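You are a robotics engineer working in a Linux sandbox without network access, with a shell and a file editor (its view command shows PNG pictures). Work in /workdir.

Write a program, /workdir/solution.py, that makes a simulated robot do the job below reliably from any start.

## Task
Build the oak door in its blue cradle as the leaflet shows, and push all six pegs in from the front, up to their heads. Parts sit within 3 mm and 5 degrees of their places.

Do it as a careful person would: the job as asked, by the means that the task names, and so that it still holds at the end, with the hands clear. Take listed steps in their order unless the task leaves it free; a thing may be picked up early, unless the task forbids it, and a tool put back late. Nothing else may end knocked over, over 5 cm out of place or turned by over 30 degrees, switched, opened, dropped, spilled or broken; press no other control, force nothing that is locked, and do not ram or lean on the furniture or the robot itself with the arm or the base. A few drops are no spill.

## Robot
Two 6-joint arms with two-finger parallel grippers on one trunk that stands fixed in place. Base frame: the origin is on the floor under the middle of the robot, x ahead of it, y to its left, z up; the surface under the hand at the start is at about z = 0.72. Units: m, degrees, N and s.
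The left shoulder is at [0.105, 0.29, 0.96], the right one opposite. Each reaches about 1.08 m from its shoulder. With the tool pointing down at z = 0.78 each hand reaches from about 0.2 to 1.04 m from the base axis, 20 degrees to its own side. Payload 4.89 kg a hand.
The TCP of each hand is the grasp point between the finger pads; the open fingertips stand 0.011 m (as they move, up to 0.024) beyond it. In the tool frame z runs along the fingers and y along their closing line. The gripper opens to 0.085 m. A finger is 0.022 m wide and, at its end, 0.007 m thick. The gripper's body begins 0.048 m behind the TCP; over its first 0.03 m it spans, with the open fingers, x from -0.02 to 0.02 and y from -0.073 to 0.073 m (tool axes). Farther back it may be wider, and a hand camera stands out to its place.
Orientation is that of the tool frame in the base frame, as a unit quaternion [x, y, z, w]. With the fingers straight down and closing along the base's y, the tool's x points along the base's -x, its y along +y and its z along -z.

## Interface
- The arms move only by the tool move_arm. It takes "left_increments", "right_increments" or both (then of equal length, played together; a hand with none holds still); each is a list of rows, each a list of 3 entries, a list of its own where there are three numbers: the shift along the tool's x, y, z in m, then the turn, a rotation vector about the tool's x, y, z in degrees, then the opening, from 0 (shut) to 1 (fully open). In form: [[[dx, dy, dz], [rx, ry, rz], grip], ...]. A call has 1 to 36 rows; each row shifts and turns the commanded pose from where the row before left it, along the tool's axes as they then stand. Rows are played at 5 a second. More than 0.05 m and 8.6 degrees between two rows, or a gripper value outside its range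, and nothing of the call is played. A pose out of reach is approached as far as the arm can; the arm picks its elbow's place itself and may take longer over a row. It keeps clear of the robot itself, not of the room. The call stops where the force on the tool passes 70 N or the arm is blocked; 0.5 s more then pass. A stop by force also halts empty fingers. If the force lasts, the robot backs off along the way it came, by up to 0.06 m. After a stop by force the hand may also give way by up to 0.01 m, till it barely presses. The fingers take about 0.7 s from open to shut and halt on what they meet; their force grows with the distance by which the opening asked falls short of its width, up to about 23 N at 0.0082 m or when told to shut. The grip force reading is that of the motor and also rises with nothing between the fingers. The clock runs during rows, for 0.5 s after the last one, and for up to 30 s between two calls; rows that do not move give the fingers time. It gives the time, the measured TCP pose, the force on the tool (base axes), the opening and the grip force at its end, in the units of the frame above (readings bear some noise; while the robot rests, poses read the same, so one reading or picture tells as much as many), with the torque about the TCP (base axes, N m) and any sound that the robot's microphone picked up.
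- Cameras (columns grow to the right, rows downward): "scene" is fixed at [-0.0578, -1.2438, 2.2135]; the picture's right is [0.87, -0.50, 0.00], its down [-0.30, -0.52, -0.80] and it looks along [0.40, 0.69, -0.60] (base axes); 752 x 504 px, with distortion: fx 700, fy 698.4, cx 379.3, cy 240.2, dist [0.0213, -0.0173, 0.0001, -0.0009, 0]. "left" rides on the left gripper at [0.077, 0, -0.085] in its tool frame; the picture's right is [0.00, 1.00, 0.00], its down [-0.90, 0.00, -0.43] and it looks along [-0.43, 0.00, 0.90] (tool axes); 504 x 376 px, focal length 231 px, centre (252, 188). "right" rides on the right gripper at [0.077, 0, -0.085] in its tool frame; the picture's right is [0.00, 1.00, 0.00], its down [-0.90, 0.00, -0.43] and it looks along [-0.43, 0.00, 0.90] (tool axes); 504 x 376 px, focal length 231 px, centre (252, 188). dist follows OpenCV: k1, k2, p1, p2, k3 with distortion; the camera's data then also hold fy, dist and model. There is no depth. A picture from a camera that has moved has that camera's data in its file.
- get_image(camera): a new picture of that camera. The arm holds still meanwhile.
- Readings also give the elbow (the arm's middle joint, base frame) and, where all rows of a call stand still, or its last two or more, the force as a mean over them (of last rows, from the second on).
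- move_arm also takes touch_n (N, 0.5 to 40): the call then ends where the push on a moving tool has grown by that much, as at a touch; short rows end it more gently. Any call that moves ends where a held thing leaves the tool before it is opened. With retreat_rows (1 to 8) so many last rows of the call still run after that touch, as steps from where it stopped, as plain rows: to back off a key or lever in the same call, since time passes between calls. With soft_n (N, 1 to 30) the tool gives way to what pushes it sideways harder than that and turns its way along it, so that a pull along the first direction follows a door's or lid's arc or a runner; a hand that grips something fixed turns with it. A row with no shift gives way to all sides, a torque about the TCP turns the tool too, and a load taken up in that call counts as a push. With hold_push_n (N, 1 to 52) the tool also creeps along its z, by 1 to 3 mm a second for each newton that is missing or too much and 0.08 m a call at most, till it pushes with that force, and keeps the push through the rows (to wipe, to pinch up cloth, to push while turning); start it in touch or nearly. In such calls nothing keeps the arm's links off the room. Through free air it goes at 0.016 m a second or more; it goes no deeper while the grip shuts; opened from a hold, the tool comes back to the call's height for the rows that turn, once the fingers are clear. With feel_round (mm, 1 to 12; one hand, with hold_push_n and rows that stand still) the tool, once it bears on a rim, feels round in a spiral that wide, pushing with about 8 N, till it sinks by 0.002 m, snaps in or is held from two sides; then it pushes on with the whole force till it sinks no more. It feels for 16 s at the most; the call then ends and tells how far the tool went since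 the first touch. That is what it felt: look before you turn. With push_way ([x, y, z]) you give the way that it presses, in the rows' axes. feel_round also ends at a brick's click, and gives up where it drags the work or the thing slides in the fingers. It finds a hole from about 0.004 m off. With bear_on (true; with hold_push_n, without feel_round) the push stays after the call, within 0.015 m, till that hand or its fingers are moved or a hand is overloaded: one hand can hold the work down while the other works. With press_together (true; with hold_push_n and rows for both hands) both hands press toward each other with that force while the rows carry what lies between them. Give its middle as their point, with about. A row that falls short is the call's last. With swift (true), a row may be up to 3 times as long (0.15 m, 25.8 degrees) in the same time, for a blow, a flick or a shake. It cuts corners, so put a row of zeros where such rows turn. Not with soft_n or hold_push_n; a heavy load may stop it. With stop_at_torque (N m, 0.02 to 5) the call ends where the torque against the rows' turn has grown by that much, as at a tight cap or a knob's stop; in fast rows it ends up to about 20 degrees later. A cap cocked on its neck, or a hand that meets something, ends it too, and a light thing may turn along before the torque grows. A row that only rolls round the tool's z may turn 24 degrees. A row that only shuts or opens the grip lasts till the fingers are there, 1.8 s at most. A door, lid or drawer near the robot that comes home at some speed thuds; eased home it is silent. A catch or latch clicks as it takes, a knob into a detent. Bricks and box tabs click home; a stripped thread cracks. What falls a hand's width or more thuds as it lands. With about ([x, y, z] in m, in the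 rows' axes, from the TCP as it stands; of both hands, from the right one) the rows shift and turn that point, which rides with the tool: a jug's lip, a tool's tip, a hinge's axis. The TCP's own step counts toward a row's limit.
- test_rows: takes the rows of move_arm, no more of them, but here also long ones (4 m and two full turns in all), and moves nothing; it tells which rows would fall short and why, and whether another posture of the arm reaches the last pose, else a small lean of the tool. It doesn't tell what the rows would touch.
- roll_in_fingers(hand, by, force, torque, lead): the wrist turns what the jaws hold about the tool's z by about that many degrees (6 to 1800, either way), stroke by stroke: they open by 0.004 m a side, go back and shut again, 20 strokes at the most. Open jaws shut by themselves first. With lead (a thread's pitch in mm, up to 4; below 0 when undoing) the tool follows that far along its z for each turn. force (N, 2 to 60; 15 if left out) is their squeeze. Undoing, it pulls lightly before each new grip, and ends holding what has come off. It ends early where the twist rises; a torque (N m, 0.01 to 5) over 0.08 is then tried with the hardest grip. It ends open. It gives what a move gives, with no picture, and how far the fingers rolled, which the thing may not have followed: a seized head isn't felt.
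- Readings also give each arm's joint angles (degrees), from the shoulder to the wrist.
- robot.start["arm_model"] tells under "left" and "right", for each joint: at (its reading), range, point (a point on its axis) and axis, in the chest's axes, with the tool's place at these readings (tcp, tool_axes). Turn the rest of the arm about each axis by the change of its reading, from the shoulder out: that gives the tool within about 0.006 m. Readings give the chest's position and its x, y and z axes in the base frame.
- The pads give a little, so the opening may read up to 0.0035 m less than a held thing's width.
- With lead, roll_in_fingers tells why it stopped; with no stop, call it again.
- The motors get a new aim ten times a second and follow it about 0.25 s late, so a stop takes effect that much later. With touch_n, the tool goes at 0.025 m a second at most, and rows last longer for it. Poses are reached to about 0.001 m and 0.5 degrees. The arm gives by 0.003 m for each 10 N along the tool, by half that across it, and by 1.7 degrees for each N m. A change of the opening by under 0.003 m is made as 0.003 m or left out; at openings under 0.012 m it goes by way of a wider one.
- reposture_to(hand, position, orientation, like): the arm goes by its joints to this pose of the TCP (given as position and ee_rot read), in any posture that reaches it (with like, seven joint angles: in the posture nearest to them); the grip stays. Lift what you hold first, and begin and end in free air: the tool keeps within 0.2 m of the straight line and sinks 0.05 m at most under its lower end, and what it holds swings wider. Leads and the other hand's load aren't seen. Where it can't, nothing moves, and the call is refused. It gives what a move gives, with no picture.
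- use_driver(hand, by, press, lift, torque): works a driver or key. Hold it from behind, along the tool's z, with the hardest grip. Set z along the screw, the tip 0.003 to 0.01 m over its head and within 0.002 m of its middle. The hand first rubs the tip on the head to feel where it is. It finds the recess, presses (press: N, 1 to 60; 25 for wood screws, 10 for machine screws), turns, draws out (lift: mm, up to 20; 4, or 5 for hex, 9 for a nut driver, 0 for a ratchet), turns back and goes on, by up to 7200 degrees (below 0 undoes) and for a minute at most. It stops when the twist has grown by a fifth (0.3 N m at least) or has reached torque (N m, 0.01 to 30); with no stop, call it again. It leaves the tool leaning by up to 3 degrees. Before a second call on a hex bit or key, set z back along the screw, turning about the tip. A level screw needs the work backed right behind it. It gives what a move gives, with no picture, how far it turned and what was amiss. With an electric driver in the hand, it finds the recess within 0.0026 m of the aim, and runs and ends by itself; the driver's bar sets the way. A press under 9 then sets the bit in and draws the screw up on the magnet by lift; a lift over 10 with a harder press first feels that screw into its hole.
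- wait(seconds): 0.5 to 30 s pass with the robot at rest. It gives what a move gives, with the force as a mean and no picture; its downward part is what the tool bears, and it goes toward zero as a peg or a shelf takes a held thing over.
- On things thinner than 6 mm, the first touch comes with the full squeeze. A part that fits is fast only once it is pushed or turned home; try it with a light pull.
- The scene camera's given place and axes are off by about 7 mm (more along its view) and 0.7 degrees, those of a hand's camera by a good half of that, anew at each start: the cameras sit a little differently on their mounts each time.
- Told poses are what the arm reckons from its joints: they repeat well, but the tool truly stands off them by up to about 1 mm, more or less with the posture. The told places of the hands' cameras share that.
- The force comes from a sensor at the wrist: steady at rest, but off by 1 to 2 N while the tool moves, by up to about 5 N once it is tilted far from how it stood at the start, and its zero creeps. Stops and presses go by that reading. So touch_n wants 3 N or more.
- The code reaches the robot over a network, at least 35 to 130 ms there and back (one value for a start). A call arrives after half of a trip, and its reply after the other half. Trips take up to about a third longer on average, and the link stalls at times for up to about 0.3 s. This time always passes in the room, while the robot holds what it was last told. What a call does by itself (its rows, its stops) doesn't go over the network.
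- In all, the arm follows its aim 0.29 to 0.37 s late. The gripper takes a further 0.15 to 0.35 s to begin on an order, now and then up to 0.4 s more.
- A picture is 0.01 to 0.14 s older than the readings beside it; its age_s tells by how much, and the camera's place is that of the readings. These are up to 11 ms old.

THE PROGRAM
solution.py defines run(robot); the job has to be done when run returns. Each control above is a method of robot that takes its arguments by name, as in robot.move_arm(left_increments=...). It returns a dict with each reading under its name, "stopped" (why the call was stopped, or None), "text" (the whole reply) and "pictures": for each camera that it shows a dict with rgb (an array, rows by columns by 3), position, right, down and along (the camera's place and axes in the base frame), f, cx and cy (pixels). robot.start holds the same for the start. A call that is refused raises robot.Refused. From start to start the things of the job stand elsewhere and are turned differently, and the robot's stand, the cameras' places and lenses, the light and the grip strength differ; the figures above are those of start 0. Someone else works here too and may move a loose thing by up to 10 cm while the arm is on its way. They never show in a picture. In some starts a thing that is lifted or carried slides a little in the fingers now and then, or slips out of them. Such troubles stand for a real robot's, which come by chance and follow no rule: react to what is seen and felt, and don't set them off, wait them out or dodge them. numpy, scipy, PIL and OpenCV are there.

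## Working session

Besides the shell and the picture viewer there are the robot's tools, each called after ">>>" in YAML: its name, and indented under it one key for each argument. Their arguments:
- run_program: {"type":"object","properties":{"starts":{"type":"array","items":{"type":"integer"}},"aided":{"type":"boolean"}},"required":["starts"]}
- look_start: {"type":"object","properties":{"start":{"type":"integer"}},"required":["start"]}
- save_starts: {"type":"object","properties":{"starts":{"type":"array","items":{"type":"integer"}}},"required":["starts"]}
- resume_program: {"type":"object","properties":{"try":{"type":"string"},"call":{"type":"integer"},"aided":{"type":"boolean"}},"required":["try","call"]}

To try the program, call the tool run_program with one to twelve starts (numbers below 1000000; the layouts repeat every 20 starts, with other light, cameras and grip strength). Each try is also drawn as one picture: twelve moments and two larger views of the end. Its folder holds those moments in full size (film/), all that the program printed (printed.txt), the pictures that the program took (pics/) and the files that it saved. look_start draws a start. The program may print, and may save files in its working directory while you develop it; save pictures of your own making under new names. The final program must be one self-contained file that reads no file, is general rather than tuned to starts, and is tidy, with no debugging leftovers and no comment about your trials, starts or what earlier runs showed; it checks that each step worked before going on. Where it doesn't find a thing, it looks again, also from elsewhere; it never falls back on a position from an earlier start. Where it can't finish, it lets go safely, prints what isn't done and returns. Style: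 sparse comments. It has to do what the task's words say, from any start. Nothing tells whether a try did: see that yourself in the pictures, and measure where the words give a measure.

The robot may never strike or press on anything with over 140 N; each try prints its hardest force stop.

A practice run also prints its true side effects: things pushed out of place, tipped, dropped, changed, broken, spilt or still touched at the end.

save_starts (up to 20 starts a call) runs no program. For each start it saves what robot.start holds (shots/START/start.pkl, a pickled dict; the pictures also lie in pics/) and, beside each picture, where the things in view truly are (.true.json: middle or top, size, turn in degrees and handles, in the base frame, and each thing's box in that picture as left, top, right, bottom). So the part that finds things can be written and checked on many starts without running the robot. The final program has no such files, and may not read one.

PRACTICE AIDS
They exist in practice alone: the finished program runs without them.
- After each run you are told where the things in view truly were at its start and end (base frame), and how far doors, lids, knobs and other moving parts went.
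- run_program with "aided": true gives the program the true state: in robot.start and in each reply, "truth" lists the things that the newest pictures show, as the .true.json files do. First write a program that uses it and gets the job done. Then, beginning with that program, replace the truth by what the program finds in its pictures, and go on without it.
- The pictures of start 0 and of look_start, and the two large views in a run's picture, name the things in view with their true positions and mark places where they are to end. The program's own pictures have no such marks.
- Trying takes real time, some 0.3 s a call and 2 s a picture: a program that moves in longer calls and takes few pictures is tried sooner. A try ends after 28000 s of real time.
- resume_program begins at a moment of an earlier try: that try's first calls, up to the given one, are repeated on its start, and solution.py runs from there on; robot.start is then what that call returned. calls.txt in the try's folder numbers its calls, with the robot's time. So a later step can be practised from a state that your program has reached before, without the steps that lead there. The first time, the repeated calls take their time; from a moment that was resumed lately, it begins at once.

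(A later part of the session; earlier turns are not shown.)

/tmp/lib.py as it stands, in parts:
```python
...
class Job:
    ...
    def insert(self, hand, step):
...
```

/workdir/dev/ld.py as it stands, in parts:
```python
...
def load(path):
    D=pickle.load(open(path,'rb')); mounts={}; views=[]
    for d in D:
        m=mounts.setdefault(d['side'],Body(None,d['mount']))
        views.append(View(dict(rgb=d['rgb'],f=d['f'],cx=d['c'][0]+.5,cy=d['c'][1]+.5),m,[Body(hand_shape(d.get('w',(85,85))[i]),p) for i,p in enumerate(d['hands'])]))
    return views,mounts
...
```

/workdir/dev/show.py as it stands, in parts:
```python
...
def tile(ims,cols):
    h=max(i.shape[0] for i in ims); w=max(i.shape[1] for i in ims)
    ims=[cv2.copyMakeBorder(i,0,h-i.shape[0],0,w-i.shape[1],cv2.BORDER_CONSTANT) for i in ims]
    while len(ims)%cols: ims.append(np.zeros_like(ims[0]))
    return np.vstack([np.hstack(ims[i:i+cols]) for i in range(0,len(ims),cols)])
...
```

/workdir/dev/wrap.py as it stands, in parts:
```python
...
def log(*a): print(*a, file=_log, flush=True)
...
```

```bash
cd /workdir; cut -c1-230 runs/008_start0/log.txt | sed -n 11,125p
```

```text
== lower stile left cost 0.0 w22 z [ 0.  0. -1.] cam [0. 1. 0.] goal [-0.   0.  72.5  0.  -0.  -0. ] real 25s
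   #19 t46 r n20 at [-490.3 -709.7  389.5] err [ 0.1  0.1 -0.3] 0.4° F [ 0.3 -0.2  0.8] w85.1  
   #20 t50 l n16 at [-130.3    5.    84.3] err [-0.3  0.6 -0.5] 0.3° F [ 0.6 -0.2 -0.2] w40.0  
  fit001 stile [-130.3    4.6   22.8   -0.1    0.1   -2.2] moved [-0.6  0.3 -0.1  0.   0.3  0. ] sup [[0.82, 134.52]]
   #22 t53 l n11 at [-129.8    4.8   39.5] err [ 0.5  0.2 -0.2] 0.2° F [ 0.7 -0.2  0. ] w40.0 {'touch_n': 8} 
   #23 t55 l n4 at [-129.7    4.9   39.5] err [ 0.6  0.3 -0.2] 0.2° F [ 1.  -0.1  0.1] w22.1  
   #24 t58 l n9 at [-130.5    4.8   79.5] err [-0.2  0.2 -0.2] 0.2° F [ 0.6  0.2 -2.6] w22.1  
   #25 t60 l n7 at [-59.1  -0.3 154.5] err [ 0.3 -0.6  0.2] 0.3° F [-0.4  0.3 -2.6] w22.1  
   #26 t62 l n5 at [  0.4   0.3 153.7] err [-0.2  0.  -0.6] 0.3° F [ 0.1  0.2 -2.1] w22.1  
   #27 t64 l n6 at [  0.5   0.3 132.5] err [-0.1  0.   0.2] 0.3° F [ 0.  -0.4 -2.1] w22.1 {'touch_n': 6} 
   #29 t71 r n27 at [-202.7  -38.9  177.2] err [-0.5  0.5 -0.4] 0.1° F [ 2.4  3.7 -2.8] w85.1  
   #30 t73 r n4 at [-142.9  -39.4  177.8] err [-0.7  0.   0.2] 0.1° F [ 1.5  4.1 -2.6] w85.1  
  fit002 stile [  0.6  -0.2 115.4   0.1   1.   -0.2] moved [ 0.8 -0.2 -0.2  0.1  0.8  0. ] sup [[0.7, 77.82], [0.77, 104.34]]
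         views moved [ 0.52  0.15  0.03 -0.04  0.02 -0.03] [ 0.29 -0.26 -0.63  0.   -0.06 -0.02]
   #32 t75 l n3 at [  0.4   0.3 132.8] err [ 0.8 -0.2  0.2] 0.5° F [ 0.4  0.7 -1.7] w22.1 {'touch_n': 6} 
   #33 t77 l n21 at [  0.2   0.4 121. ] err [ 0.6 -0.1 33.4] 0.5° F [ 0.   0.3 -1.6] w22.1 {'touch_n': 6} stopped in row 9 (left hand): the force on the tool changed by as much as was asked; the c
   #34 t81 l n16 at [-0.7  0.5 89.7] err [-0.3 -0.   2.1] 0.2° F [0.9 0.9 2.7] w22.1 {'touch_n': 14} 
   #35 t83 l n4 at [-0.8  0.5 89.7] err [-0.4 -0.   2.1] 0.2° F [0.7 0.1 0.2] w40.0  
   #36 t86 l n7 at [ -1.3   0.7 132.4] err [-0.3  0.1 -0.2] 0.2° F [ 0.6 -0.1 -0.4] w40.0  
== left rail left cost 0.1 w45 z [ 0.5   0.   -0.87] cam [-0.87  0.   -0.5 ] goal [  0.  157.5 160.    0.   -0.   -0. ] real 52s
   #37 t88 r n6 at [-184.5  -83.8  287.3] err [-0.5 -0.3 -0.1] 0.2° F [ 2.7  4.  -3.3] w85.1  
   #38 t94 r n24 at [-490.2 -710.5  389.4] err [ 0.2 -0.7 -0.4] 0.4° F [ 0.7 -0.4  0.4] w85.1  
   #39 t98 l n16 at [-208.5  290.4  373. ] err [-2.   0.2 -1.6] 0.3° F [ 0.5 -0.1  0.1] w60.8  
   #40 t100 l n7 at [-207.1  289.8  193.1] err [-0.7 -0.4 -1.5] 0.3° F [ 0.7 -0.6  0.2] w60.8  
  fit003 end [-179.2  290.1  102.8    0.     0.1   -0.2] moved [ 0.8 -0.1 -0.1 -0.   0.1 -0. ] sup [[0.68, 51.97]]
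   #42 t103 l n12 at [-184.1  290.   154.6] err [-1.1 -0.1 -0.9] 0.4° F [ 0.4 -0.3  0.5] w60.8 {'touch_n': 8} 
   #43 t105 l n4 at [-184.1  290.2  154.6] err [-1.1  0.1 -0.9] 0.4° F [ 0.2 -0.3  0.4] w44.8  
   #44 t108 l n11 at [-184.   289.9  204.8] err [-1.  -0.2 -0.7] 0.4° F [ 0.8 -0.1 -0.9] w44.8  
   #45 t111 l n10 at [-65.5 150.9 269.1] err [-0.9 -0.4 -0.7] 0.3° F [ 0.7  0.1 -1.1] w44.8  
   #46 t113 l n5 at [ -6.3 157.7 270.2] err [-1.4  0.1  0.4] 0.3° F [ 0.6 -0.8 -0.6] w44.8  
   #47 t115 l n6 at [ -5.8 157.8 248.7] err [-0.8  0.2 -0.1] 0.3° F [ 0.6 -0.2 -0.3] w44.8 {'touch_n': 6} 
  fit004 end [ -1.3 157.6 196.5  -0.1   0.    0.2] moved [-0.6  0.1 -0.4  0.1  0.2  0.4] sup [[0.83, 56.58]]
         views moved [-0.25 -0.   -0.38 -0.03 -0.01 -0.23]
   #49 t117 l n3 at [ -5.8 157.8 248.7] err [-1.3  0.2 -0.5] 0.2° F [ 0.7 -0.2 -0.5] w44.8 {'touch_n': 6} 
   #50 t121 l n18 at [ -4.5 157.9 211.8] err [0.  0.3 1.6] 0.2° F [ 1.3 -0.6  3.8] w44.8 {'touch_n': 6} 
   #51 t123 l n4 at [ -4.6 158.  210.3] err [-0.1  0.4  0.1] 0.2° F [ 1.3 -0.2  1.1] w61.6  
   #52 t125 l n7 at [-26.8 158.1 249.2] err [0.6 0.3 0.3] 0.2° F [ 1.7 -0.7 -0.3] w61.6  
== right rail left cost 2.9 w45 z [ 0.17 -0.   -0.98] cam [-0.98  0.   -0.17] goal [  -0.  -157.5  160.    -0.    -0.   180. ] real 69s
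   #53 t128 l n5 at [-27.2 159.4 359.8] err [-0.2  0.8  0.5] 0.1° F [1.3 0.1 0.3] w61.6  
   #54 t134 l n29 at [-70.4 290.1 201.4] err [0.4 0.2 0.4] 0.1° F [ 0.1  0.6 -0.1] w61.6  
  fit005 end [-81.4 290.6 102.7   0.1  -0.1  -0.7] moved [-1.4  0.7 -0.4  0.2 -0.1  0.1] sup [[0.77, 54.15]]
   #56 t137 l n12 at [-80.5 290.7 155.7] err [-0.4  0.3 -0.6] 0.3° F [-0.1 -0.1  0.3] w61.6 {'touch_n': 8} 
   #57 t140 l n4 at [-80.5 290.6 155.8] err [-0.4  0.2 -0.5] 0.2° F [ 0.3 -0.1  0.3] w45.1  
   #58 t143 l n11 at [-81.1 290.  206.3] err [-0.9 -0.4 -0. ] 0.2° F [-0.1  0.3 -1.3] w45.1  
   #59 t146 l n10 at [-143.3  289.6  385.8] err [-1.6 -0.5 -0. ] 0.1° F [ 0.3  0.1 -1.3] w45.1  
   #60 t152 l n28 at [  -2.  -158.2  271.9] err [-1.1 -0.6  0.8] 0.2° F [ 0.2  0.  -0.9] w45.1  
   #61 t154 l n6 at [  -1.2 -158.2  250.3] err [-0.3 -0.6  0.2] 0.1° F [ 0.3  0.1 -0.7] w45.1 {'touch_n': 6} 
  fit006 end [  -0.3 -157.8  197.3    0.1    0.4 -179.3] moved [-0.1  0.2  0.  -0.2 -0.   0.6] sup [[0.85, 57.04]]
         views moved [ 0.2   0.2   0.15  0.02  0.1  -0.11]
   #63 t156 l n3 at [  -1.1 -158.1  250. ] err [-0.3 -0.4 -0.1] 0.3° F [ 0.5 -0.2 -0.3] w45.1 {'touch_n': 6} 
   #64 t160 l n18 at [  -0.8 -157.6  212.9] err [0.  0.1 1.8] 0.3° F [-0.1  0.   3.3] w45.1 {'touch_n': 6} 
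   #65 t162 l n4 at [  -1.1 -157.5  210.9] err [-0.3  0.2 -0.2] 0.2° F [ 0.3 -0.2  0.5] w61.6  
   #66 t164 l n7 at [  -8.2 -157.5  255.5] err [ 0.5 -0.1  0.2] 0.2° F [0.4 0.4 0. ] w61.6  
== centre rail left cost 0.1 w45 z [ 0.5   0.   -0.87] cam [-0.87  0.   -0.5 ] goal [  0.  -0. 160.   0.  -0.  -0.] real 86s
   #67 t167 l n4 at [  -8.3 -157.4  305.3] err [ 0.2 -0.1  0.1] 0.1° F [ 0.6 -0.3 -0.3] w61.6  
   #68 t170 l n14 at [ -7.  290.5 304.8] err [-0.6  0.2 -0.2] 0.4° F [ 1.1 -1.   0.3] w61.6  
   #69 t172 l n5 at [ -6.9 290.5 194.2] err [-0.6  0.2 -0.8] 0.4° F [1.1 0.  0.6] w61.6  
  fit007 centre [ 19.9 290.5 102.9   0.1  -0.   -0.4] moved [-0.1  0.4 -0.4  0.1 -0.  -0. ] sup [[0.78, 61.29]]
   #71 t175 l n12 at [ 16.3 289.  155.4] err [ 0.2 -1.5 -0.2] 0.2° F [ 0.9 -0.1  0.2] w61.6 {'touch_n': 8} 
   #72 t178 l n4 at [ 16.2 289.2 155.6] err [ 0.1 -1.3 -0. ] 0.3° F [ 0.6 -0.4  0.6] w44.8  
   #73 t181 l n11 at [ 16.4 289.3 205.4] err [ 0.3 -1.2 -0.2] 0.3° F [ 1.  -0.1 -1. ] w44.8  
   #74 t184 l n6 at [-41.6 274.1 254.8] err [ 0.5 -0.4 -0.6] 0.0° F [ 0.7  0.1 -0.9] w44.8  
   #75 t187 l n14 at [-63.4   3.2 320.2] err [ 0.1 -0.7 -0.5] 0.5° F [ 0.7 -0.2 -0.6] w44.8  
   #76 t189 l n6 at [ -3.6  -2.3 270.2] err [ 0.1 -1.  -0.5] 0.5° F [0.6 0.2 0. ] w44.8  
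   #77 t191 l n6 at [ -4.6  -1.6 249.8] err [-0.9 -0.3  0.1] 0.2° F [ 0.8 -0.7 -0.2] w44.8 {'touch_n': 6} 
  fit008 centre [  0.4  -1.6 196.6   0.    0.4   1.1] moved [ 1.4 -1.1 -0.5  0.2  0.3  1. ] sup [[0.76, 53.42]]
         views moved [ 0.98  0.18 -0.58  0.03  0.1  -0.28]
   #79 t193 l n3 at [ -6.   -0.4 250. ] err [-0.7 -0.5 -0.2] 0.1° F [ 1.  -0.3 -0.8] w44.8 {'touch_n': 6} 
   #80 t197 l n18 at [ -5.3  -0.3 212.5] err [ 0.  -0.4  1.3] 0.2° F [ 1.  -0.3  2.8] w44.8 {'touch_n': 6} 
   #81 t199 l n4 at [ -5.1  -0.3 211.6] err [ 0.2 -0.4  0.4] 0.1° F [ 0.8 -0.6  1. ] w61.6  
   #82 t202 l n7 at [-27.6   0.  249.7] err [ 0.5 -0.8 -0.3] 0.1° F [ 1.1 -0.2 -0.1] w61.6  
== left panel left cost 1.9 w14 z [ 0.  0. -1.] cam [ 0. -1.  0.] goal [ -0.   78.8 159.5   0.   -0.   -0. ] real 103s
   #83 t204 l n5 at [-27.8  -0.7 359.8] err [ 0.  -0.7  0.2] 0.1° F [ 0.8 -1.  -0.2] w28.3  
   #84 t208 l n16 at [ -49.8 -321.   165.8] err [ 0.9 -1.3 -0. ] 0.2° F [ 0.4 -0.1  0.1] w28.3  
  fit009 panel [ -50.1 -320.7   80.3   -0.    -0.1   -0.1] moved [ 0.1 -0.8  0.8  0.1  0.2  0. ] sup [[0.65, 70.58]]
   #86 t211 l n11 at [ -50.1 -320.5  120.8] err [ 0.1  0.1 -0.8] 0.3° F [ 0.3 -0.4  0.3] w28.3 {'touch_n': 8} 
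   #87 t213 l n4 at [ -50.1 -320.5  120.9] err [ 0.1  0.1 -0.7] 0.3° F [ 0.  -0.4  0.1] w14.3  
   #88 t216 l n9 at [ -50.  -320.5  159. ] err [ 0.2  0.1 -0.6] 0.3° F [ 0.   0.2 -2. ] w14.3  
   #89 t219 l n10 at [-103.9 -294.   338.3] err [ 0.1 -0.  -0.3] 0.1° F [-0.1  0.1 -2. ] w14.3  
   #90 t223 l n18 at [-45.6  78.6 345.8] err [-0.8 -0.3 -0.3] 0.2° F [ 0.5  0.2 -0.1] w0.0  stopped in row 18 (left hand): the held thing left the tool; the commanded pose is now the heard: thud
!! TROUBLE the left hand was stopped: stopped in row 18 (left hand): the held thing left the tool; the commanded pose is now the measured one
Traceback (most recent call last):
  File "solution.py", line 1031, in run
    try: _run(Spy(robot))
         ~~~~^^^^^^^^^^^^
  File "solution.py", line 960, in run
    job.do(step)
    ~~~~~~^^^^^^
  File "solution.py", line 878, in do
    self.transfer(part, plan, step)
    ~~~~~~~~~~~~~^^^^^^^^^^^^^^^^^^
  File "solution.py", line 1021, in transfer
    return _transfer(self, part, plan, step)
  File "solution.py", line 896, in transfer
    hand.travel(self.along(step.way[0]) @ self.goal(step) @ inv(hand.hold), self.obstacles())
    ~~~~~~~~~~~^^^^^^^^^^^^^^^^^^^^^^^^^^^^^^^^^^^^^^^^^^^^^^^^^^^^^^^^^^^^^^^^^^^^^^^^^^^^^^
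  File "solution.py", line 614, in travel
    raise Trouble(f"the {self.side} hand was stopped: {stopped}")
<run_path>.Trouble: the left hand was stopped: stopped in row 18 (left hand): the held thing left the tool; the commanded pose is now the measured one

done real 112s
```

View /workdir/runs/008_start0/film.png

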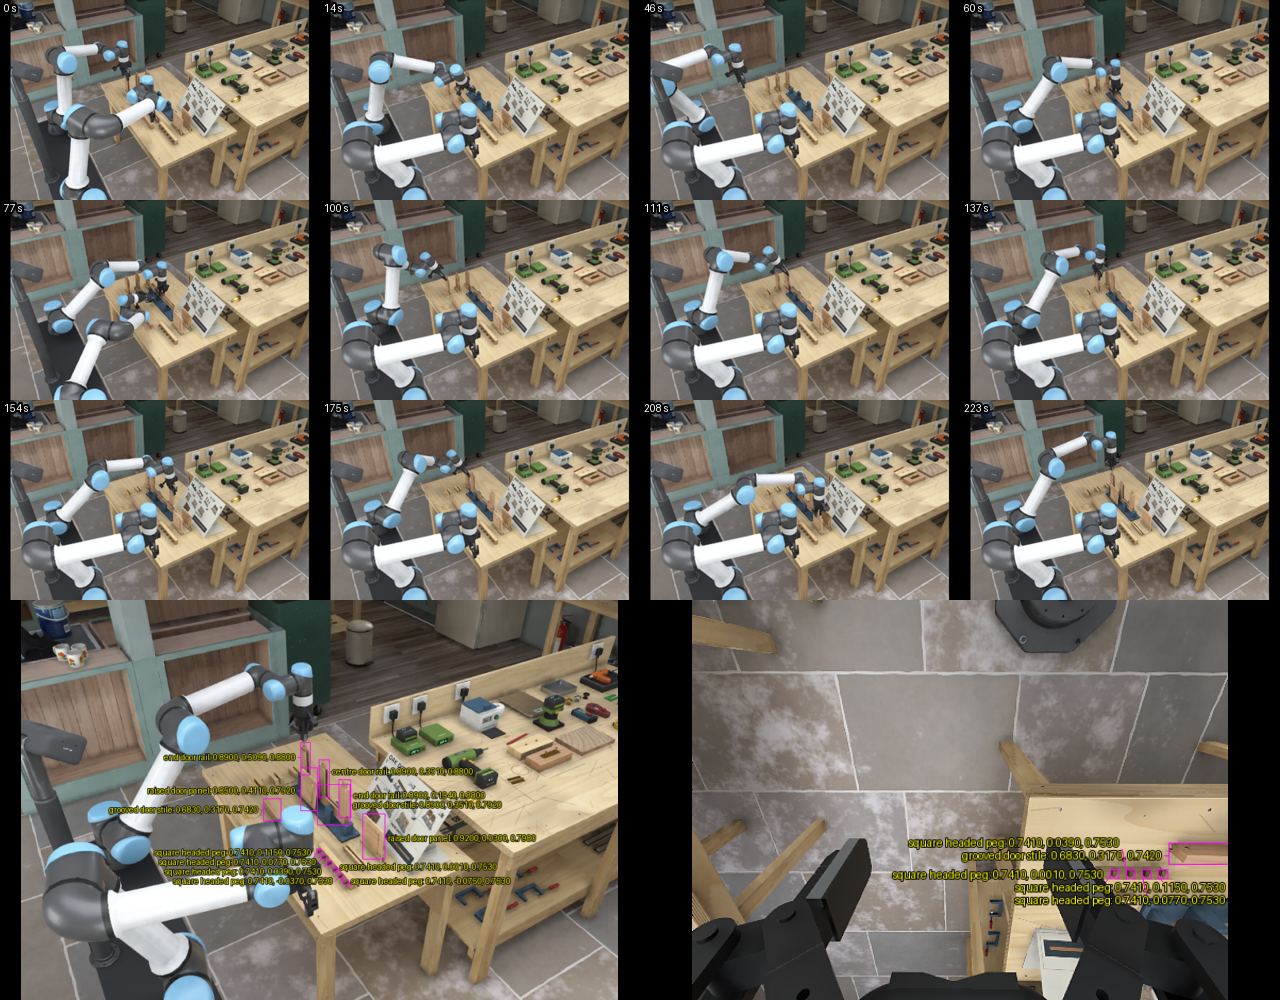

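>>> run_program:
  starts: [1,2,3,4,5,13]

```text
start 1: the program ran to its end; ended at 384 s after 156 calls; force stops 0; side effects: door peg is still touched; picture: runs/009_start1/film.png
truly, at the start (base frame, m): grooved door stile middle [0.738, 0.156, 0.742], turned -104.0 degrees; grooved door stile middle [0.619, 0.093, 0.742], turned -101.0 degrees; end door rail middle [0.66, 0.39, 0.823], turned -90.0 degrees; centre door rail middle [0.86, 0.39, 0.823], turned -90.0 degrees; end door rail middle [0.76, 0.39, 0.823], turned -90.0 degrees; raised door panel middle [0.79, -0.22, 0.798], turned -90.0 degrees; raised door panel middle [0.87, -0.22, 0.798], turned -90.0 degrees; square headed peg middle [0.691, -0.135, 0.753], turned -90.0 degrees; square headed peg middle [0.691, -0.173, 0.753], turned -90.0 degrees; square headed peg middle [0.691, -0.211, 0.753], turned -90.0 degrees; square headed peg middle [0.691, -0.249, 0.753], turned -90.0 degrees; square headed peg middle [0.691, -0.287, 0.753], turned -90.0 degrees; square headed peg middle [0.691, -0.325, 0.753], turned -90.0 degrees
truly, at the end (base frame, m): grooved door stile middle [0.84, 0.1, 0.792], turned -90.0 degrees; grooved door stile middle [0.84, 0.1, 0.967], turned -90.0 degrees; end door rail middle [0.841, 0.257, 0.88], turned -90.0 degrees; centre door rail middle [0.84, 0.1, 0.88], turned -90.0 degrees; end door rail middle [0.839, -0.057, 0.88], turned 90.0 degrees; raised door panel middle [0.84, 0.179, 0.879], turned -90.0 degrees; raised door panel middle [0.84, 0.022, 0.879], turned -90.0 degrees; square headed peg middle [0.811, 0.257, 0.797], turned -90.0 degrees; square headed peg middle [0.691, -0.173, 0.753], turned -90.0 degrees; square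 headed peg middle [0.691, -0.211, 0.753], turned -90.0 degrees; square headed peg middle [0.691, -0.249, 0.753], turned -90.0 degrees; square headed peg middle [0.691, -0.287, 0.753], turned -90.0 degrees; square headed peg middle [0.691, -0.325, 0.753], turned -90.0 degrees
ine 1021, in transfer
    return _transfer(self, part, plan, step)
  File "solution.py", line 897, in transfer
    self.insert(hand, step)
    ~~~~~~~~~~~^^^^^^^^^^^^
  File "solution.py", line 945, in insert
    raise Trouble("the part doesn't go home")
<run_path>.Trouble: the part doesn't go home

start 2: the program ran to its end; ended at 49 s after 21 calls; force stops 0; side effects: none; picture: runs/009_start2/film.png
truly, at the start (base frame, m): grooved door stile middle [0.716, 0.345, 0.742], turned -97.0 degrees; grooved door stile middle [0.625, 0.341, 0.742], turned -100.0 degrees; end door rail middle [0.66, 0.59, 0.823], turned -90.0 degrees; centre door rail middle [0.86, 0.59, 0.823], turned -90.0 degrees; end door rail middle [0.76, 0.59, 0.823], turned -90.0 degrees; raised door panel middle [0.79, -0.02, 0.798], turned -90.0 degrees; raised door panel middle [0.87, -0.02, 0.798], turned -90.0 degrees; square headed peg middle [0.691, 0.065, 0.753], turned -90.0 degrees; square headed peg middle [0.691, 0.027, 0.753], turned -90.0 degrees; square headed peg middle [0.691, -0.011, 0.753], turned -90.0 degrees; square headed peg middle [0.691, -0.049, 0.753], turned -90.0 degrees; square headed peg middle [0.691, -0.087, 0.753], turned -90.0 degrees; square headed peg middle [0.691, -0.125, 0.753], turned -90.0 degrees
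truly, at the end (base frame, m): grooved door stile middle [0.716, 0.345, 0.742], turned -97.0 degrees; grooved door stile middle [0.625, 0.341, 0.742], turned -100.0 degrees; centre door rail middle [0.86, 0.59, 0.823], turned -90.0 degrees; raised door panel middle [0.79, -0.02, 0.798], turned -90.0 degrees; raised door panel middle [0.87, -0.02, 0.798], turned -90.0 degrees; square headed peg middle [0.691, 0.065, 0.753], turned -90.0 degrees; square headed peg middle [0.691, 0.027, 0.753], turned -90.0 degrees; square headed peg middle [0.691, -0.011, 0.753], turned -90.0 degrees; square headed peg middle [0.691, -0.049, 0.753], turned -90.0 degrees; square headed peg middle [0.691, -0.087, 0.753], turned -90.0 degrees; square headed peg middle [0.691, -0.125, 0.753], turned -90.0 degrees; door leaflet middle [1.019, 0.076, 0.853], turned -90.0 degrees
ine 1021, in transfer
    return _transfer(self, part, plan, step)
  File "solution.py", line 895, in transfer
    self.pick(part, plan)
    ~~~~~~~~~^^^^^^^^^^^^
  File "solution.py", line 908, in pick
    raise Trouble("the part isn't where it was")
<run_path>.Trouble: the part isn't where it was

start 3: the program ran to its end; ended at 340 s after 137 calls; force stops 0; side effects: door panel is still touched; picture: runs/009_start3/film.png
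truly, at the start (base frame, m): grooved door stile middle [0.799, 0.225, 0.742], turned -98.0 degrees; grooved door stile middle [0.707, 0.282, 0.742], turned -89.0 degrees; end door rail middle [0.71, 0.54, 0.823], turned -90.0 degrees; centre door rail middle [0.91, 0.54, 0.823], turned -90.0 degrees; end door rail middle [0.81, 0.54, 0.823], turned -90.0 degrees; raised door panel middle [0.84, -0.07, 0.798], turned -90.0 degrees; raised door panel middle [0.92, -0.07, 0.798], turned -90.0 degrees; square headed peg middle [0.741, 0.015, 0.753], turned -90.0 degrees; square headed peg middle [0.741, -0.023, 0.753], turned -90.0 degrees; square headed peg middle [0.741, -0.061, 0.753], turned -90.0 degrees; square headed peg middle [0.741, -0.099, 0.753], turned -90.0 degrees; square headed peg middle [0.741, -0.137, 0.753], turned -90.0 degrees; square headed peg middle [0.741, -0.175, 0.753], turned -90.0 degrees
truly, at the end (base frame, m): grooved door stile middle [0.89, 0.25, 0.792], turned -90.0 degrees; grooved door stile middle [0.707, 0.282, 0.742], turned -89.0 degrees; end door rail middle [0.89, 0.407, 0.88], turned -89.0 degrees; centre door rail middle [0.891, 0.249, 0.88], turned -90.0 degrees; end door rail middle [0.891, 0.092, 0.88], turned 89.0 degrees; raised door panel middle [0.891, 0.329, 0.879], turned -90.0 degrees; raised door panel middle [0.891, 0.17, 0.879], turned -90.0 degrees; square headed peg middle [0.741, 0.015, 0.753], turned -90.0 degrees; square headed peg middle [0.741, -0.023, 0.753], turned -90.0 degrees; square headed peg middle [0.741, -0.061, 0.753], turned -90.0 degrees; square headed peg middle [0.741, -0.099, 0.753], turned -90.0 degrees; square headed peg middle [0.741, -0.137, 0.753], turned -90.0 degrees; square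 headed peg middle [0.741, -0.175, 0.753], turned -90.0 degrees; door leaflet middle [1.064, 0.075, 0.853], turned -96.0 degrees
ine 1021, in transfer
    return _transfer(self, part, plan, step)
  File "solution.py", line 897, in transfer
    self.insert(hand, step)
    ~~~~~~~~~~~^^^^^^^^^^^^
  File "solution.py", line 945, in insert
    raise Trouble("the part doesn't go home")
<run_path>.Trouble: the part doesn't go home

start 4: the program ran to its end; ended at 557 s after 231 calls; force stops 0; side effects: none; picture: runs/009_start4/film.png
truly, at the start (base frame, m): grooved door stile middle [0.767, -0.119, 0.742], turned -91.0 degrees; grooved door stile middle [0.677, -0.142, 0.742], turned -85.0 degrees; end door rail middle [0.71, 0.14, 0.823], turned -90.0 degrees; centre door rail middle [0.91, 0.14, 0.823], turned -90.0 degrees; end door rail middle [0.81, 0.14, 0.823], turned -90.0 degrees; raised door panel middle [0.84, -0.47, 0.798], turned -90.0 degrees; raised door panel middle [0.92, -0.47, 0.798], turned -90.0 degrees; square headed peg middle [0.741, -0.385, 0.753], turned -90.0 degrees; square headed peg middle [0.741, -0.423, 0.753], turned -90.0 degrees; square headed peg middle [0.741, -0.461, 0.753], turned -90.0 degrees; square headed peg middle [0.741, -0.499, 0.753], turned -90.0 degrees; square headed peg middle [0.741, -0.537, 0.753], turned -90.0 degrees; square headed peg middle [0.741, -0.575, 0.753], turned -90.0 degrees
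truly, at the end (base frame, m): grooved door stile middle [0.89, -0.15, 0.792], turned -90.0 degrees; grooved door stile middle [0.89, -0.15, 0.967], turned -90.0 degrees; end door rail middle [0.889, 0.007, 0.88], turned -90.0 degrees; centre door rail middle [0.89, -0.15, 0.88], turned -90.0 degrees; end door rail middle [0.89, -0.307, 0.88], turned 90.0 degrees; raised door panel middle [0.889, -0.072, 0.879], turned -90.0 degrees; raised door panel middle [0.89, -0.229, 0.879], turned -90.0 degrees; square headed peg middle [0.881, 0.008, 0.798], turned -90.0 degrees; square headed peg middle [0.882, -0.15, 0.798], turned -90.0 degrees; square headed peg middle [0.882, -0.307, 0.798], turned -90.0 degrees; square headed peg middle [0.871, 0.007, 0.961], turned -88.0 degrees; square headed peg middle [0.882, -0.15, 0.962], turned -90.0 degrees; square headed peg middle [0.874, -0.307, 0.961], turned -90.0 degrees

start 5: the program ran to its end; ended at 533 s after 216 calls; force stops 0; side effects: none; picture: runs/009_start5/film.png
truly, at the start (base frame, m): grooved door stile middle [0.617, 0.467, 0.742], turned -91.0 degrees; grooved door stile middle [0.525, 0.415, 0.742], turned -75.0 degrees; end door rail middle [0.56, 0.69, 0.823], turned -90.0 degrees; centre door rail middle [0.76, 0.69, 0.823], turned -90.0 degrees; end door rail middle [0.66, 0.69, 0.823], turned -90.0 degrees; raised door panel middle [0.69, 0.08, 0.798], turned -90.0 degrees; raised door panel middle [0.77, 0.08, 0.798], turned -90.0 degrees; square headed peg middle [0.591, 0.165, 0.753], turned -90.0 degrees; square headed peg middle [0.591, 0.127, 0.753], turned -90.0 degrees; square headed peg middle [0.591, 0.089, 0.753], turned -90.0 degrees; square headed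 peg middle [0.591, 0.051, 0.753], turned -90.0 degrees; square headed peg middle [0.591, 0.013, 0.753], turned -90.0 degrees; square headed peg middle [0.591, -0.025, 0.753], turned -90.0 degrees
truly, at the end (base frame, m): grooved door stile middle [0.74, 0.4, 0.792], turned -90.0 degrees; grooved door stile middle [0.74, 0.399, 0.968], turned -90.0 degrees; end door rail middle [0.74, 0.557, 0.88], turned -90.0 degrees; centre door rail middle [0.74, 0.4, 0.88], turned -90.0 degrees; end door rail middle [0.74, 0.242, 0.88], turned 90.0 degrees; raised door panel middle [0.74, 0.479, 0.879], turned -90.0 degrees; raised door panel middle [0.74, 0.321, 0.879], turned -90.0 degrees; square headed peg middle [0.731, 0.557, 0.798], turned -90.0 degrees; square headed peg middle [0.732, 0.399, 0.798], turned -90.0 degrees; square headed peg middle [0.732, 0.242, 0.798], turned -90.0 degrees; square headed peg middle [0.725, 0.557, 0.961], turned -89.0 degrees; square headed peg middle [0.732, 0.399, 0.962], turned -90.0 degrees; square headed peg middle [0.591, -0.025, 0.753], turned -90.0 degrees; door leaflet middle [0.958, 0.169, 0.853], turned -93.0 degrees
lution.py", line 1031, in run
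    try: _run(Spy(robot))
         ~~~~^^^^^^^^^^^^
  File "solution.py", line 960, in run
    job.do(step)
    ~~~~~~^^^^^^
  File "solution.py", line 890, in do
    raise Trouble("no hand can bring the part there")
<run_path>.Trouble: no hand can bring the part there

start 13: the program ran to its end; ended at 369 s after 153 calls; force stops 0; side effects: door stile is still touched; picture: runs/009_start13/film.png
truly, at the start (base frame, m): grooved door stile middle [0.802, 0.097, 0.742], turned -88.0 degrees; grooved door stile middle [0.658, 0.15, 0.742], turned -113.0 degrees; end door rail middle [0.71, 0.44, 0.823], turned -90.0 degrees; centre door rail middle [0.91, 0.44, 0.823], turned -90.0 degrees; end door rail middle [0.81, 0.44, 0.823], turned -90.0 degrees; raised door panel middle [0.84, -0.17, 0.798], turned -90.0 degrees; raised door panel middle [0.92, -0.17, 0.798], turned -90.0 degrees; square headed peg middle [0.741, -0.085, 0.753], turned -90.0 degrees; square headed peg middle [0.741, -0.123, 0.753], turned -90.0 degrees; square headed peg middle [0.741, -0.161, 0.753], turned -90.0 degrees; square headed peg middle [0.741, -0.199, 0.753], turned -90.0 degrees; square headed peg middle [0.741, -0.237, 0.753], turned -90.0 degrees; square headed peg middle [0.741, -0.275, 0.753], turned -90.0 degrees
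truly, at the end (base frame, m): grooved door stile middle [0.89, 0.149, 0.792], turned -90.0 degrees; grooved door stile middle [0.891, 0.13, 0.989], turned -90.0 degrees; end door rail middle [0.89, 0.307, 0.88], turned -90.0 degrees; centre door rail middle [0.89, 0.15, 0.88], turned -90.0 degrees; end door rail middle [0.89, -0.008, 0.88], turned 89.0 degrees; raised door panel middle [0.89, 0.229, 0.879], turned -90.0 degrees; raised door panel middle [0.891, 0.072, 0.879], turned -90.0 degrees; square headed peg middle [0.741, -0.085, 0.753], turned -90.0 degrees; square headed peg middle [0.741, -0.123, 0.753], turned -90.0 degrees; square headed peg middle [0.741, -0.161, 0.753], turned -90.0 degrees; square headed peg middle [0.741, -0.199, 0.753], turned -90.0 degrees; square headed peg middle [0.741, -0.237, 0.753], turned -90.0 degrees; square headed peg middle [0.741, -0.275, 0.753], turned -90.0 degrees; door leaflet middle [1.06, -0.07, 0.853], turned -93.0 degrees
ine 1021, in transfer
    return _transfer(self, part, plan, step)
  File "solution.py", line 897, in transfer
    self.insert(hand, step)
    ~~~~~~~~~~~^^^^^^^^^^^^
  File "solution.py", line 945, in insert
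    raise Trouble("the part doesn't go home")
<run_path>.Trouble: the part doesn't go home
```

```bash
cd /workdir; t(){ echo "--- $1"; grep -v "^ *File\|^    [a-z_~^]\|^Traceback\|^<run\|^$" runs/009_start$1/log.txt | tail -n $2 | sed 's/stopped in row \([0-9]*\) ([a-z]* hand): the force on the tool changed.*/TOUCH \1/; s/{.touch_n.: \([0-9]*\)}/t\1/' | cut -c1-190; }; t 1 15; t 2 4; t 3 16; t 13 15; t 4 42
```

```text
--- 1
   #146 t363 l n11 at [-179.1 -235.    41.4] err [ 0.4 -0.5  0.1] 0.3° F [ 0.8 -1.4  0.6] w21.6 t8 
   #147 t365 l n4 at [-179.1 -235.    41.4] err [ 0.4 -0.5  0.1] 0.3° F [ 1.  -1.   0.4] w10.4  
   #148 t367 l n9 at [-218.9 -234.9   41.4] err [ 0.6 -0.4  0.1] 0.3° F [ 1.7 -1.2  0.3] w10.4  
   #149 t369 l n5 at [-278.4 -236.4   40.5] err [ 1.1 -0.7 -0.5] 0.1° F [ 1.8 -1.4  0.5] w10.4  
   #150 t374 l n20 at [-88.  156.9  87.4] err [-0.4 -0.1 -0. ] 0.3° F [ 1.1 -1.   0.1] w10.4  
   #151 t376 l n6 at [-66.3 157.2  87. ] err [ 0.3  0.2 -0.4] 0.3° F [ 1.  -1.4  0.4] w10.4 t6 
  fit016 peg [-37.9 156.6  78.7  -0.2   0.1   0.4] moved [-0.7 -1.2  1.  -0.1  0.3  0.2] sup [[0.48, 4.41]]
         views moved [-0.64 -0.36 -1.04  0.03  0.02 -0.02]
   #153 t378 l n3 at [-65.7 157.9  86.1] err [ 0.2 -0.4 -0.2] 0.1° F [ 0.8 -1.3  0.6] w10.4 t6 
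   #154 t379 l n15 at [-59.2 158.2  86.3] err [-24.3  -0.1   0. ] 0.1° F [ 0.4 -0.7  0.3] w10.4 t6 TOUCH 6
   #155 t381 l n12 at [-59.1 158.1  86.7] err [-24.2  -0.2   0.4] 0.4° F [ 0.1 -0.7 -0.2] w10.4 t14 TOUCH 4
   #156 t384 l n12 at [-42.1 157.8  87. ] err [-7.2 -0.5  0.7] 0.4° F [-21.6  -0.8   2.7] w9.9 t24 
!! TROUBLE the part doesn't go home
         ~~~~^^^^^^^^^^^^
done real 208s
--- 2
  fit001 stile [-127.9   44.9   23.2   -0.2    0.1   -9.1] moved [ 0.4 -0.2 -0.4 -0.3  0.  -0.7] sup [[0.26, 48.7]]
!! TROUBLE the part isn't where it was
         ~~~~^^^^^^^^^^^^
done real 48s
--- 3
   #125 t306 l n4 at [ -49.2 -314.3  131.1] err [ 0.9 -0.1  0.3] 0.2° F [ 0.3  0.5 -1. ] w14.3  
   #126 t308 l n9 at [ -49.9 -313.9  169.6] err [0.2 0.3 0.8] 0.2° F [ 0.3  0.6 -2.5] w14.3  
   #127 t312 l n15 at [-43.9 -72.9 359.1] err [0.2 0.5 1.2] 0.1° F [-0.9 -0.8 -2.6] w14.3  
   #128 t315 l n8 at [-12.5 -73.1 357.2] err [0.6 0.3 0.3] 0.2° F [-0.3  0.2 -2.4] w14.3 t6 
   #130 t320 r n20 at [-143.4 -111.9  388.3] err [ 0.6 -0.7 -1.2] 0.4° F [-0.9 -2.  -0.2] w27.6  
  fit014 panel [-12.7 -79.  305.5   0.1   0.3  -0. ] moved [ 0.7 -0.7  0.7 -0.1  0.3 -0.1] sup [[0.54, 77.05], [0.52, 97.47]]
         views moved [-0.   -0.27 -0.06 -0.06  0.02  0.04] [ 0.83  0.06  0.05  0.03 -0.01 -0.08]
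   #132 t321 l n3 at [-13.  -72.6 357. ] err [1.1 0.2 0.8] 0.3° F [ 0.3  0.1 -1.7] w14.3 t6 
   #133 t324 l n7 at [  0.3 -72.8 356.9] err [ 0.4 -0.   0.7] 0.3° F [ 0.6 -0.3 -2.6] w14.3 t6 
   #135 t337 l n61 at [  1.1 -73.8 212.5] err [ 1.1 -1.   3.3] 0.2° F [-0.8 -0.2  3.6] w14.3 t6 
   #136 t338 l n3 at [  1.1 -73.8 212.5] err [ 1.1 -1.   3.3] 0.2° F [-1.  -0.1  3.4] w14.3 t14 
   #137 t340 l n3 at [  1.2 -73.8 212.5] err [ 1.2 -1.   3.3] 0.2° F [-0.9 -0.2  3.3] w14.3 t24 
!! TROUBLE the part doesn't go home
         ~~~~^^^^^^^^^^^^
           ~~~~~~~^^^^^^
done real 197s
--- 13
   #142 t345 l n4 at [-223.1   23.1   38.8] err [-0.2  0.3 -0.2] 0.1° F [ 0.7 -0.6 -0.3] w22.1  
   #143 t347 l n9 at [-222.7   23.3   78.7] err [ 0.2  0.5 -0.3] 0.2° F [ 0.3  0.1 -2.7] w22.1  
   #144 t351 l n16 at [-60.4   5.2 366.8] err [-0.1 -0.8 -0.7] 0.3° F [ 0.1  0.4 -2.7] w22.1  
   #145 t353 l n6 at [ -0.    5.6 316.9] err [ 0.3 -0.4 -0.6] 0.3° F [ 0.1 -0.1 -2.4] w22.1  
   #146 t355 l n5 at [  0.1   5.6 299.5] err [ 0.4 -0.4 -0. ] 0.3° F [ 0.7  0.4 -2.3] w22.1 t6 
   #148 t360 r n21 at [-143.6   -0.4  350.5] err [-0.5 -0.4 -0.6] 0.1° F [ 0.3  0.5 -1. ] w27.6  
  fit016 stile [  -0.1    1.3  283.9    0.1 -180.    -0.2] moved [-0.5  1.6 -0.6  0.2 -0.1 -0.1] sup [[0.83, 32.19], [0.74, 107.38]]
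         views moved [-0.12 -0.01 -0.22  0.09 -0.01  0.  ] [ 1.05  0.58 -0.54 -0.16 -0.01 -0.07]
   #150 t362 l n3 at [  0.7   3.7 299.8] err [ 0.5 -0.6 -0.3] 0.1° F [ 0.2  0.3 -1.8] w22.1 t6 
   #151 t364 l n18 at [  0.7   3.5 285.9] err [ 0.5 -0.8 24.8] 0.1° F [0.1 0.9 0.5] w22.1 t6 TOUCH 10
   #152 t366 l n12 at [  0.2   3.7 285.7] err [-0.  -0.6 24.6] 0.6° F [-0.3 -0.1  1.2] w22.1 t14 TOUCH 6
   #153 t369 l n12 at [  0.3   5.1 273.6] err [ 0.1  0.8 12.5] 0.5° F [-0.7 -0.3 23.2] w22.1 t24 
!! TROUBLE the part doesn't go home
         ~~~~^^^^^^^^^^^^
done real 215s
--- 4
   #196 t480 r n6 at [-88.3 156.  252.3] err [-0.3 -0.6  0.1] 0.2° F [-1.3 -0.7  0.3] w10.4  
   #197 t482 r n6 at [-67.3 156.5 252.7] err [-0.3 -0.1  0.5] 0.2° F [-1.5 -0.8 -0.3] w10.4 t6 
  fit022 peg [-36.9 157.  243.4   0.1   1.2   0. ] moved [ 0.9 -0.4  0.8  0.   1.4  0.1] sup [[0.51, 4.56]]
         views moved [-0.24  0.17 -0.26 -0.03 -0.02 -0.  ]
   #199 t484 r n3 at [-68.  157.1 250.9] err [0.1 0.1 0.3] 0.2° F [-1.9 -0.7 -0.2] w10.4 t6 
   #200 t488 r n15 at [-37.5 157.  252.2] err [-0.4  0.   1.5] 0.2° F [-3.   0.6  2.6] w10.4 t6 
   #201 t490 r n4 at [-37.7 156.7 250.5] err [-0.6 -0.3 -0.2] 0.3° F [-1.8 -0.5 -0.5] w22.3  
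   #202 t492 r n7 at [-69.7 156.7 281.6] err [-0.2 -0.4 -0.2] 0.3° F [-1.2 -0.7 -0.8] w22.3  
== upper centre peg right cost 1.8 w10 z [ 0.71  0.   -0.71] cam [-0.71  0.   -0.71] goal [ -8.5  -0.  242.    0.   -0.    0. ] real 279s
   #203 t494 r n4 at [-121.5  127.6  332.6] err [ 0.4 -0.4  0.5] 0.1° F [-1.3 -0.3 -0.9] w22.3  
   #204 t498 r n18 at [-214.4 -387.7   70.7] err [-1.1 -0.3  0.7] 0.2° F [-1.4 -0.2 -0.3] w22.3  
  fit023 peg [-149.4 -387.    33.5    0.    -4.     0.3] moved [-0.1  0.2  0.4 -0.   0.  -0. ] sup [[0.56, 6.89]]
   #206 t501 r n12 at [-180.4 -387.4   40.6] err [-1.  -0.4 -0.2] 0.2° F [-1.6 -0.5 -0.4] w22.3 t8 
   #207 t503 r n4 at [-180.5 -387.5   40.6] err [-1.1 -0.5 -0.2] 0.2° F [-1.8 -0.2 -0.2] w10.4  
   #208 t506 r n9 at [-220.6 -387.7   40. ] err [-1.2 -0.6 -0.8] 0.2° F [-1.  -0.8 -0.5] w10.4  
   #209 t507 r n4 at [-222.1 -388.    89.4] err [-1.3 -0.7 -0.5] 0.0° F [-1.7 -0.8 -0.2] w10.4  
   #210 t512 r n21 at [-90.5  -0.7 251. ] err [-1.4 -0.2 -0.2] 0.4° F [-1.7 -0.7 -0.7] w10.4  
   #211 t514 r n6 at [-68.8  -1.4 250.6] err [-0.7 -1.  -0.6] 0.4° F [-1.3 -0.6 -0.3] w10.4 t6 
  fit024 peg [-38.4  -1.9 241.6  -0.1   1.   -0.3] moved [-0.2 -0.7  0.1 -0.1  1.1  0.1] sup [[0.59, 5.34]]
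         views moved [ 0.49  0.24  0.24 -0.07 -0.01  0.  ]
   #213 t516 r n3 at [-68.6  -0.6 249.5] err [-0.6 -0.9 -1. ] 0.5° F [-1.5 -0.5 -0.2] w10.4 t6 
   #214 t519 r n15 at [-47.3  -0.3 251.7] err [-10.3  -0.6   1.2] 0.4° F [-1.9  0.6  2.4] w10.4 t6 TOUCH 12
   #215 t521 r n7 at [-37.4   0.1 252. ] err [-0.4 -0.2  1.4] 0.3° F [-4.2 -0.6  5. ] w10.4 t14 
   #216 t523 r n4 at [-37.5  -0.  252.1] err [-0.5 -0.3  1.5] 0.3° F [-2.6 -0.9 -1. ] w22.3  
   #217 t525 r n7 at [-69.1   0.5 280.2] err [ 0.2  0.1 -1.6] 0.5° F [-1.4 -0.7 -1. ] w22.3  
== upper right peg right cost 2.0 w10 z [ 0.71  0.   -0.71] cam [-0.71  0.   -0.71] goal [  -8.5 -157.5  242.     0.    -0.     0. ] real 296s
   #218 t529 r n16 at [-214.5 -426.2   71.4] err [-1.1 -1.   1.3] 0.4° F [-1.2 -0.3 -0.2] w22.3  
  fit025 peg [-149.4 -424.9   33.5    0.    -4.1    0.2] moved [-0.1  0.1  0.2  0.   0.  -0. ] sup [[0.7, 7.11]]
   #220 t532 r n12 at [-179.5 -425.2   41.1] err [-0.  -0.2  0.3] 0.5° F [-1.8 -0.5 -0.1] w22.3 t8 
   #221 t534 r n4 at [-179.6 -425.2   41.2] err [-0.1 -0.2  0.4] 0.5° F [-1.3 -0.4  0. ] w10.4  
   #222 t537 r n9 at [-219.3 -424.6   41.5] err [0.2 0.4 0.7] 0.5° F [-0.7 -1.1 -0.3] w10.4  
   #223 t539 r n5 at [-220.  -424.4   92.4] err [-0.7  0.4  0.7] 0.5° F [-1.6 -0.3 -0.4] w10.4  
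   #224 t543 r n16 at [ -86.8 -157.1  251.2] err [ 1.2  0.6 -0.6] 0.4° F [-1.6 -0.2 -0.7] w10.4  
   #225 t544 r n6 at [ -66.4 -157.2  251.4] err [ 0.6  0.5 -0.4] 0.3° F [-1.8 -0.5 -0.5] w10.4 t6 
  fit026 peg [ -36.  -157.2  241.3   -0.1    1.7   -0.2] moved [ 1.  -0.1 -0.2 -0.1  1.4  0. ] sup [[0.48, 4.36]]
         views moved [ 0.12  0.23  0.01  0.04 -0.    0.08]
   #227 t546 r n3 at [ -68.2 -157.4  250.5] err [ 0.   0.2 -0.7] 0.4° F [-0.9 -0.4 -0.3] w10.4 t6 
   #228 t550 r n15 at [ -37.1 -157.7  252.3] err [ 0.1 -0.1  1.1] 0.3° F [-2.4 -0.5  2.2] w10.4 t6 
   #229 t552 r n4 at [ -37.1 -157.7  251.3] err [ 0.1 -0.1  0.1] 0.3° F [-1.9 -0.3 -0.5] w22.3  
   #230 t554 r n7 at [ -68.9 -157.5  282.6] err [0.7 0.1 0.1] 0.3° F [-1.3 -0.6 -0.9] w22.3  
   #231 t557 r n14 at [-489.  -208.7  392.6] err [1.6 1.  2.1] 0.4° F [ 0.4  0.6 -0.3] w22.3  
done real 311s
```

```bash
cd /workdir && cat > dev/lg.sh <<'E'
#!/bin/bash
grep -v "^ *File\|^    [a-z_~^]\|^ *[~^]*$\|^Traceback\|^<run\|^$" $1/log.txt | sed 's/stopped in row \([0-9]*\) ([a-z]* hand): the force on the tool changed.*/TOUCH \1/; s/{.touch_n.: \([0-9]*\)}/t\1/; s/  */ /g' | cut -c1-190
E
chmod +x dev/lg.sh; for k in 4 5; do dev/lg.sh runs/009_start$k | awk '/== lower left peg/{f=1} f' | grep -A4 "views moved" | grep -v "views moved\|^--\|w22\| n3 " ; done | cut -c1-130; python3 - <<'E'
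import cv2,sys,pickle,numpy as np
sys.path.insert(0,'dev'); from show import tile
def raw(p,crop,sc):
    d=pickle.load(open(p,'rb'))['views'][0]['rgb'][:,:,::-1]; x0,y0,x1,y1=crop
    return cv2.rotate(cv2.resize(d[y0:y1,x0:x1],None,fx=sc,fy=sc,interpolation=cv2.INTER_CUBIC),cv2.ROTATE_180)
a=cv2.imread('runs/009_start13/fit016_1.jpg')[200:]; b=cv2.imread('runs/009_start2/fit001_0.jpg')[200:]
c=cv2.imread('runs/009_start1/fit016_0.jpg')[200:]
d=np.hstack([raw('runs/009_start1/fit016.pkl',(212,120,292,212),6),raw('runs/009_start5/fit017.pkl',(212,120,292,212),6)])
cv2.imwrite('v/a.png',cv2.resize(tile([a,b,c,d],2),None,fx=.9,fy=.9))
E
```

```text
 #157 t396 r n15 at [-35.9 157.7 87.8] err [-1.4 0.1 0.7] 0.3° F [-1.9 -0.5 0.1] w10.4 t6 TOUCH 15
 #171 t426 r n15 at [-35.7 0.1 88.1] err [-0.5 -0.3 0.7] 0.4° F [-2.3 -0.6 0. ] w10.4 t6 TOUCH 15
 #185 t454 r n15 at [ -36.9 -157.1 87.2] err [-0.1 -0.3 0.4] 0.3° F [-2.9 -0.4 -0.7] w10.4 t6 
 #200 t488 r n15 at [-37.5 157. 252.2] err [-0.4 0. 1.5] 0.2° F [-3. 0.6 2.6] w10.4 t6 
 #214 t519 r n15 at [-47.3 -0.3 251.7] err [-10.3 -0.6 1.2] 0.4° F [-1.9 0.6 2.4] w10.4 t6 TOUCH 12
 #215 t521 r n7 at [-37.4 0.1 252. ] err [-0.4 -0.2 1.4] 0.3° F [-4.2 -0.6 5. ] w10.4 t14 
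 #228 t550 r n15 at [ -37.1 -157.7 252.3] err [ 0.1 -0.1 1.1] 0.3° F [-2.4 -0.5 2.2] w10.4 t6 
 #155 t392 l n15 at [-38. 157. 86.9] err [-0.4 -0.1 0.3] 0.2° F [-2.3 1.8 1.1] w10.4 t6 
 #169 t422 l n15 at [-38.4 -0.8 88.2] err [-1.8 -0.2 0.7] 0.5° F [-2. 1.6 1.6] w10.4 t6 TOUCH 15
 #183 t454 r n15 at [ -38.1 -157.5 87.2] err [-3.5 -0.4 0.5] 0.3° F [ 0.3 -1.6 1.3] w10.4 t6 TOUCH 15
 #184 t456 r n4 at [ -36.4 -157.1 87.3] err [-1.8 0. 0.6] 0.2° F [-4.3 -3.4 2.9] w10.4 t14 
 #199 t493 l n15 at [-44.8 156.6 252.7] err [-10.3 -0.1 1.4] 0.4° F [-1.6 1. 3.5] w10.4 t6 TOUCH 12
 #200 t495 l n7 at [-35.5 156.5 252.7] err [-1. -0.2 1.4] 0.4° F [-3.2 0.9 5.6] w10.4 t14 
 #214 t528 l n15 at [-37. -0.6 250.6] err [-0.4 0.1 0.8] 0.3° F [-2.5 0.3 4.9] w10.4 t6 
```

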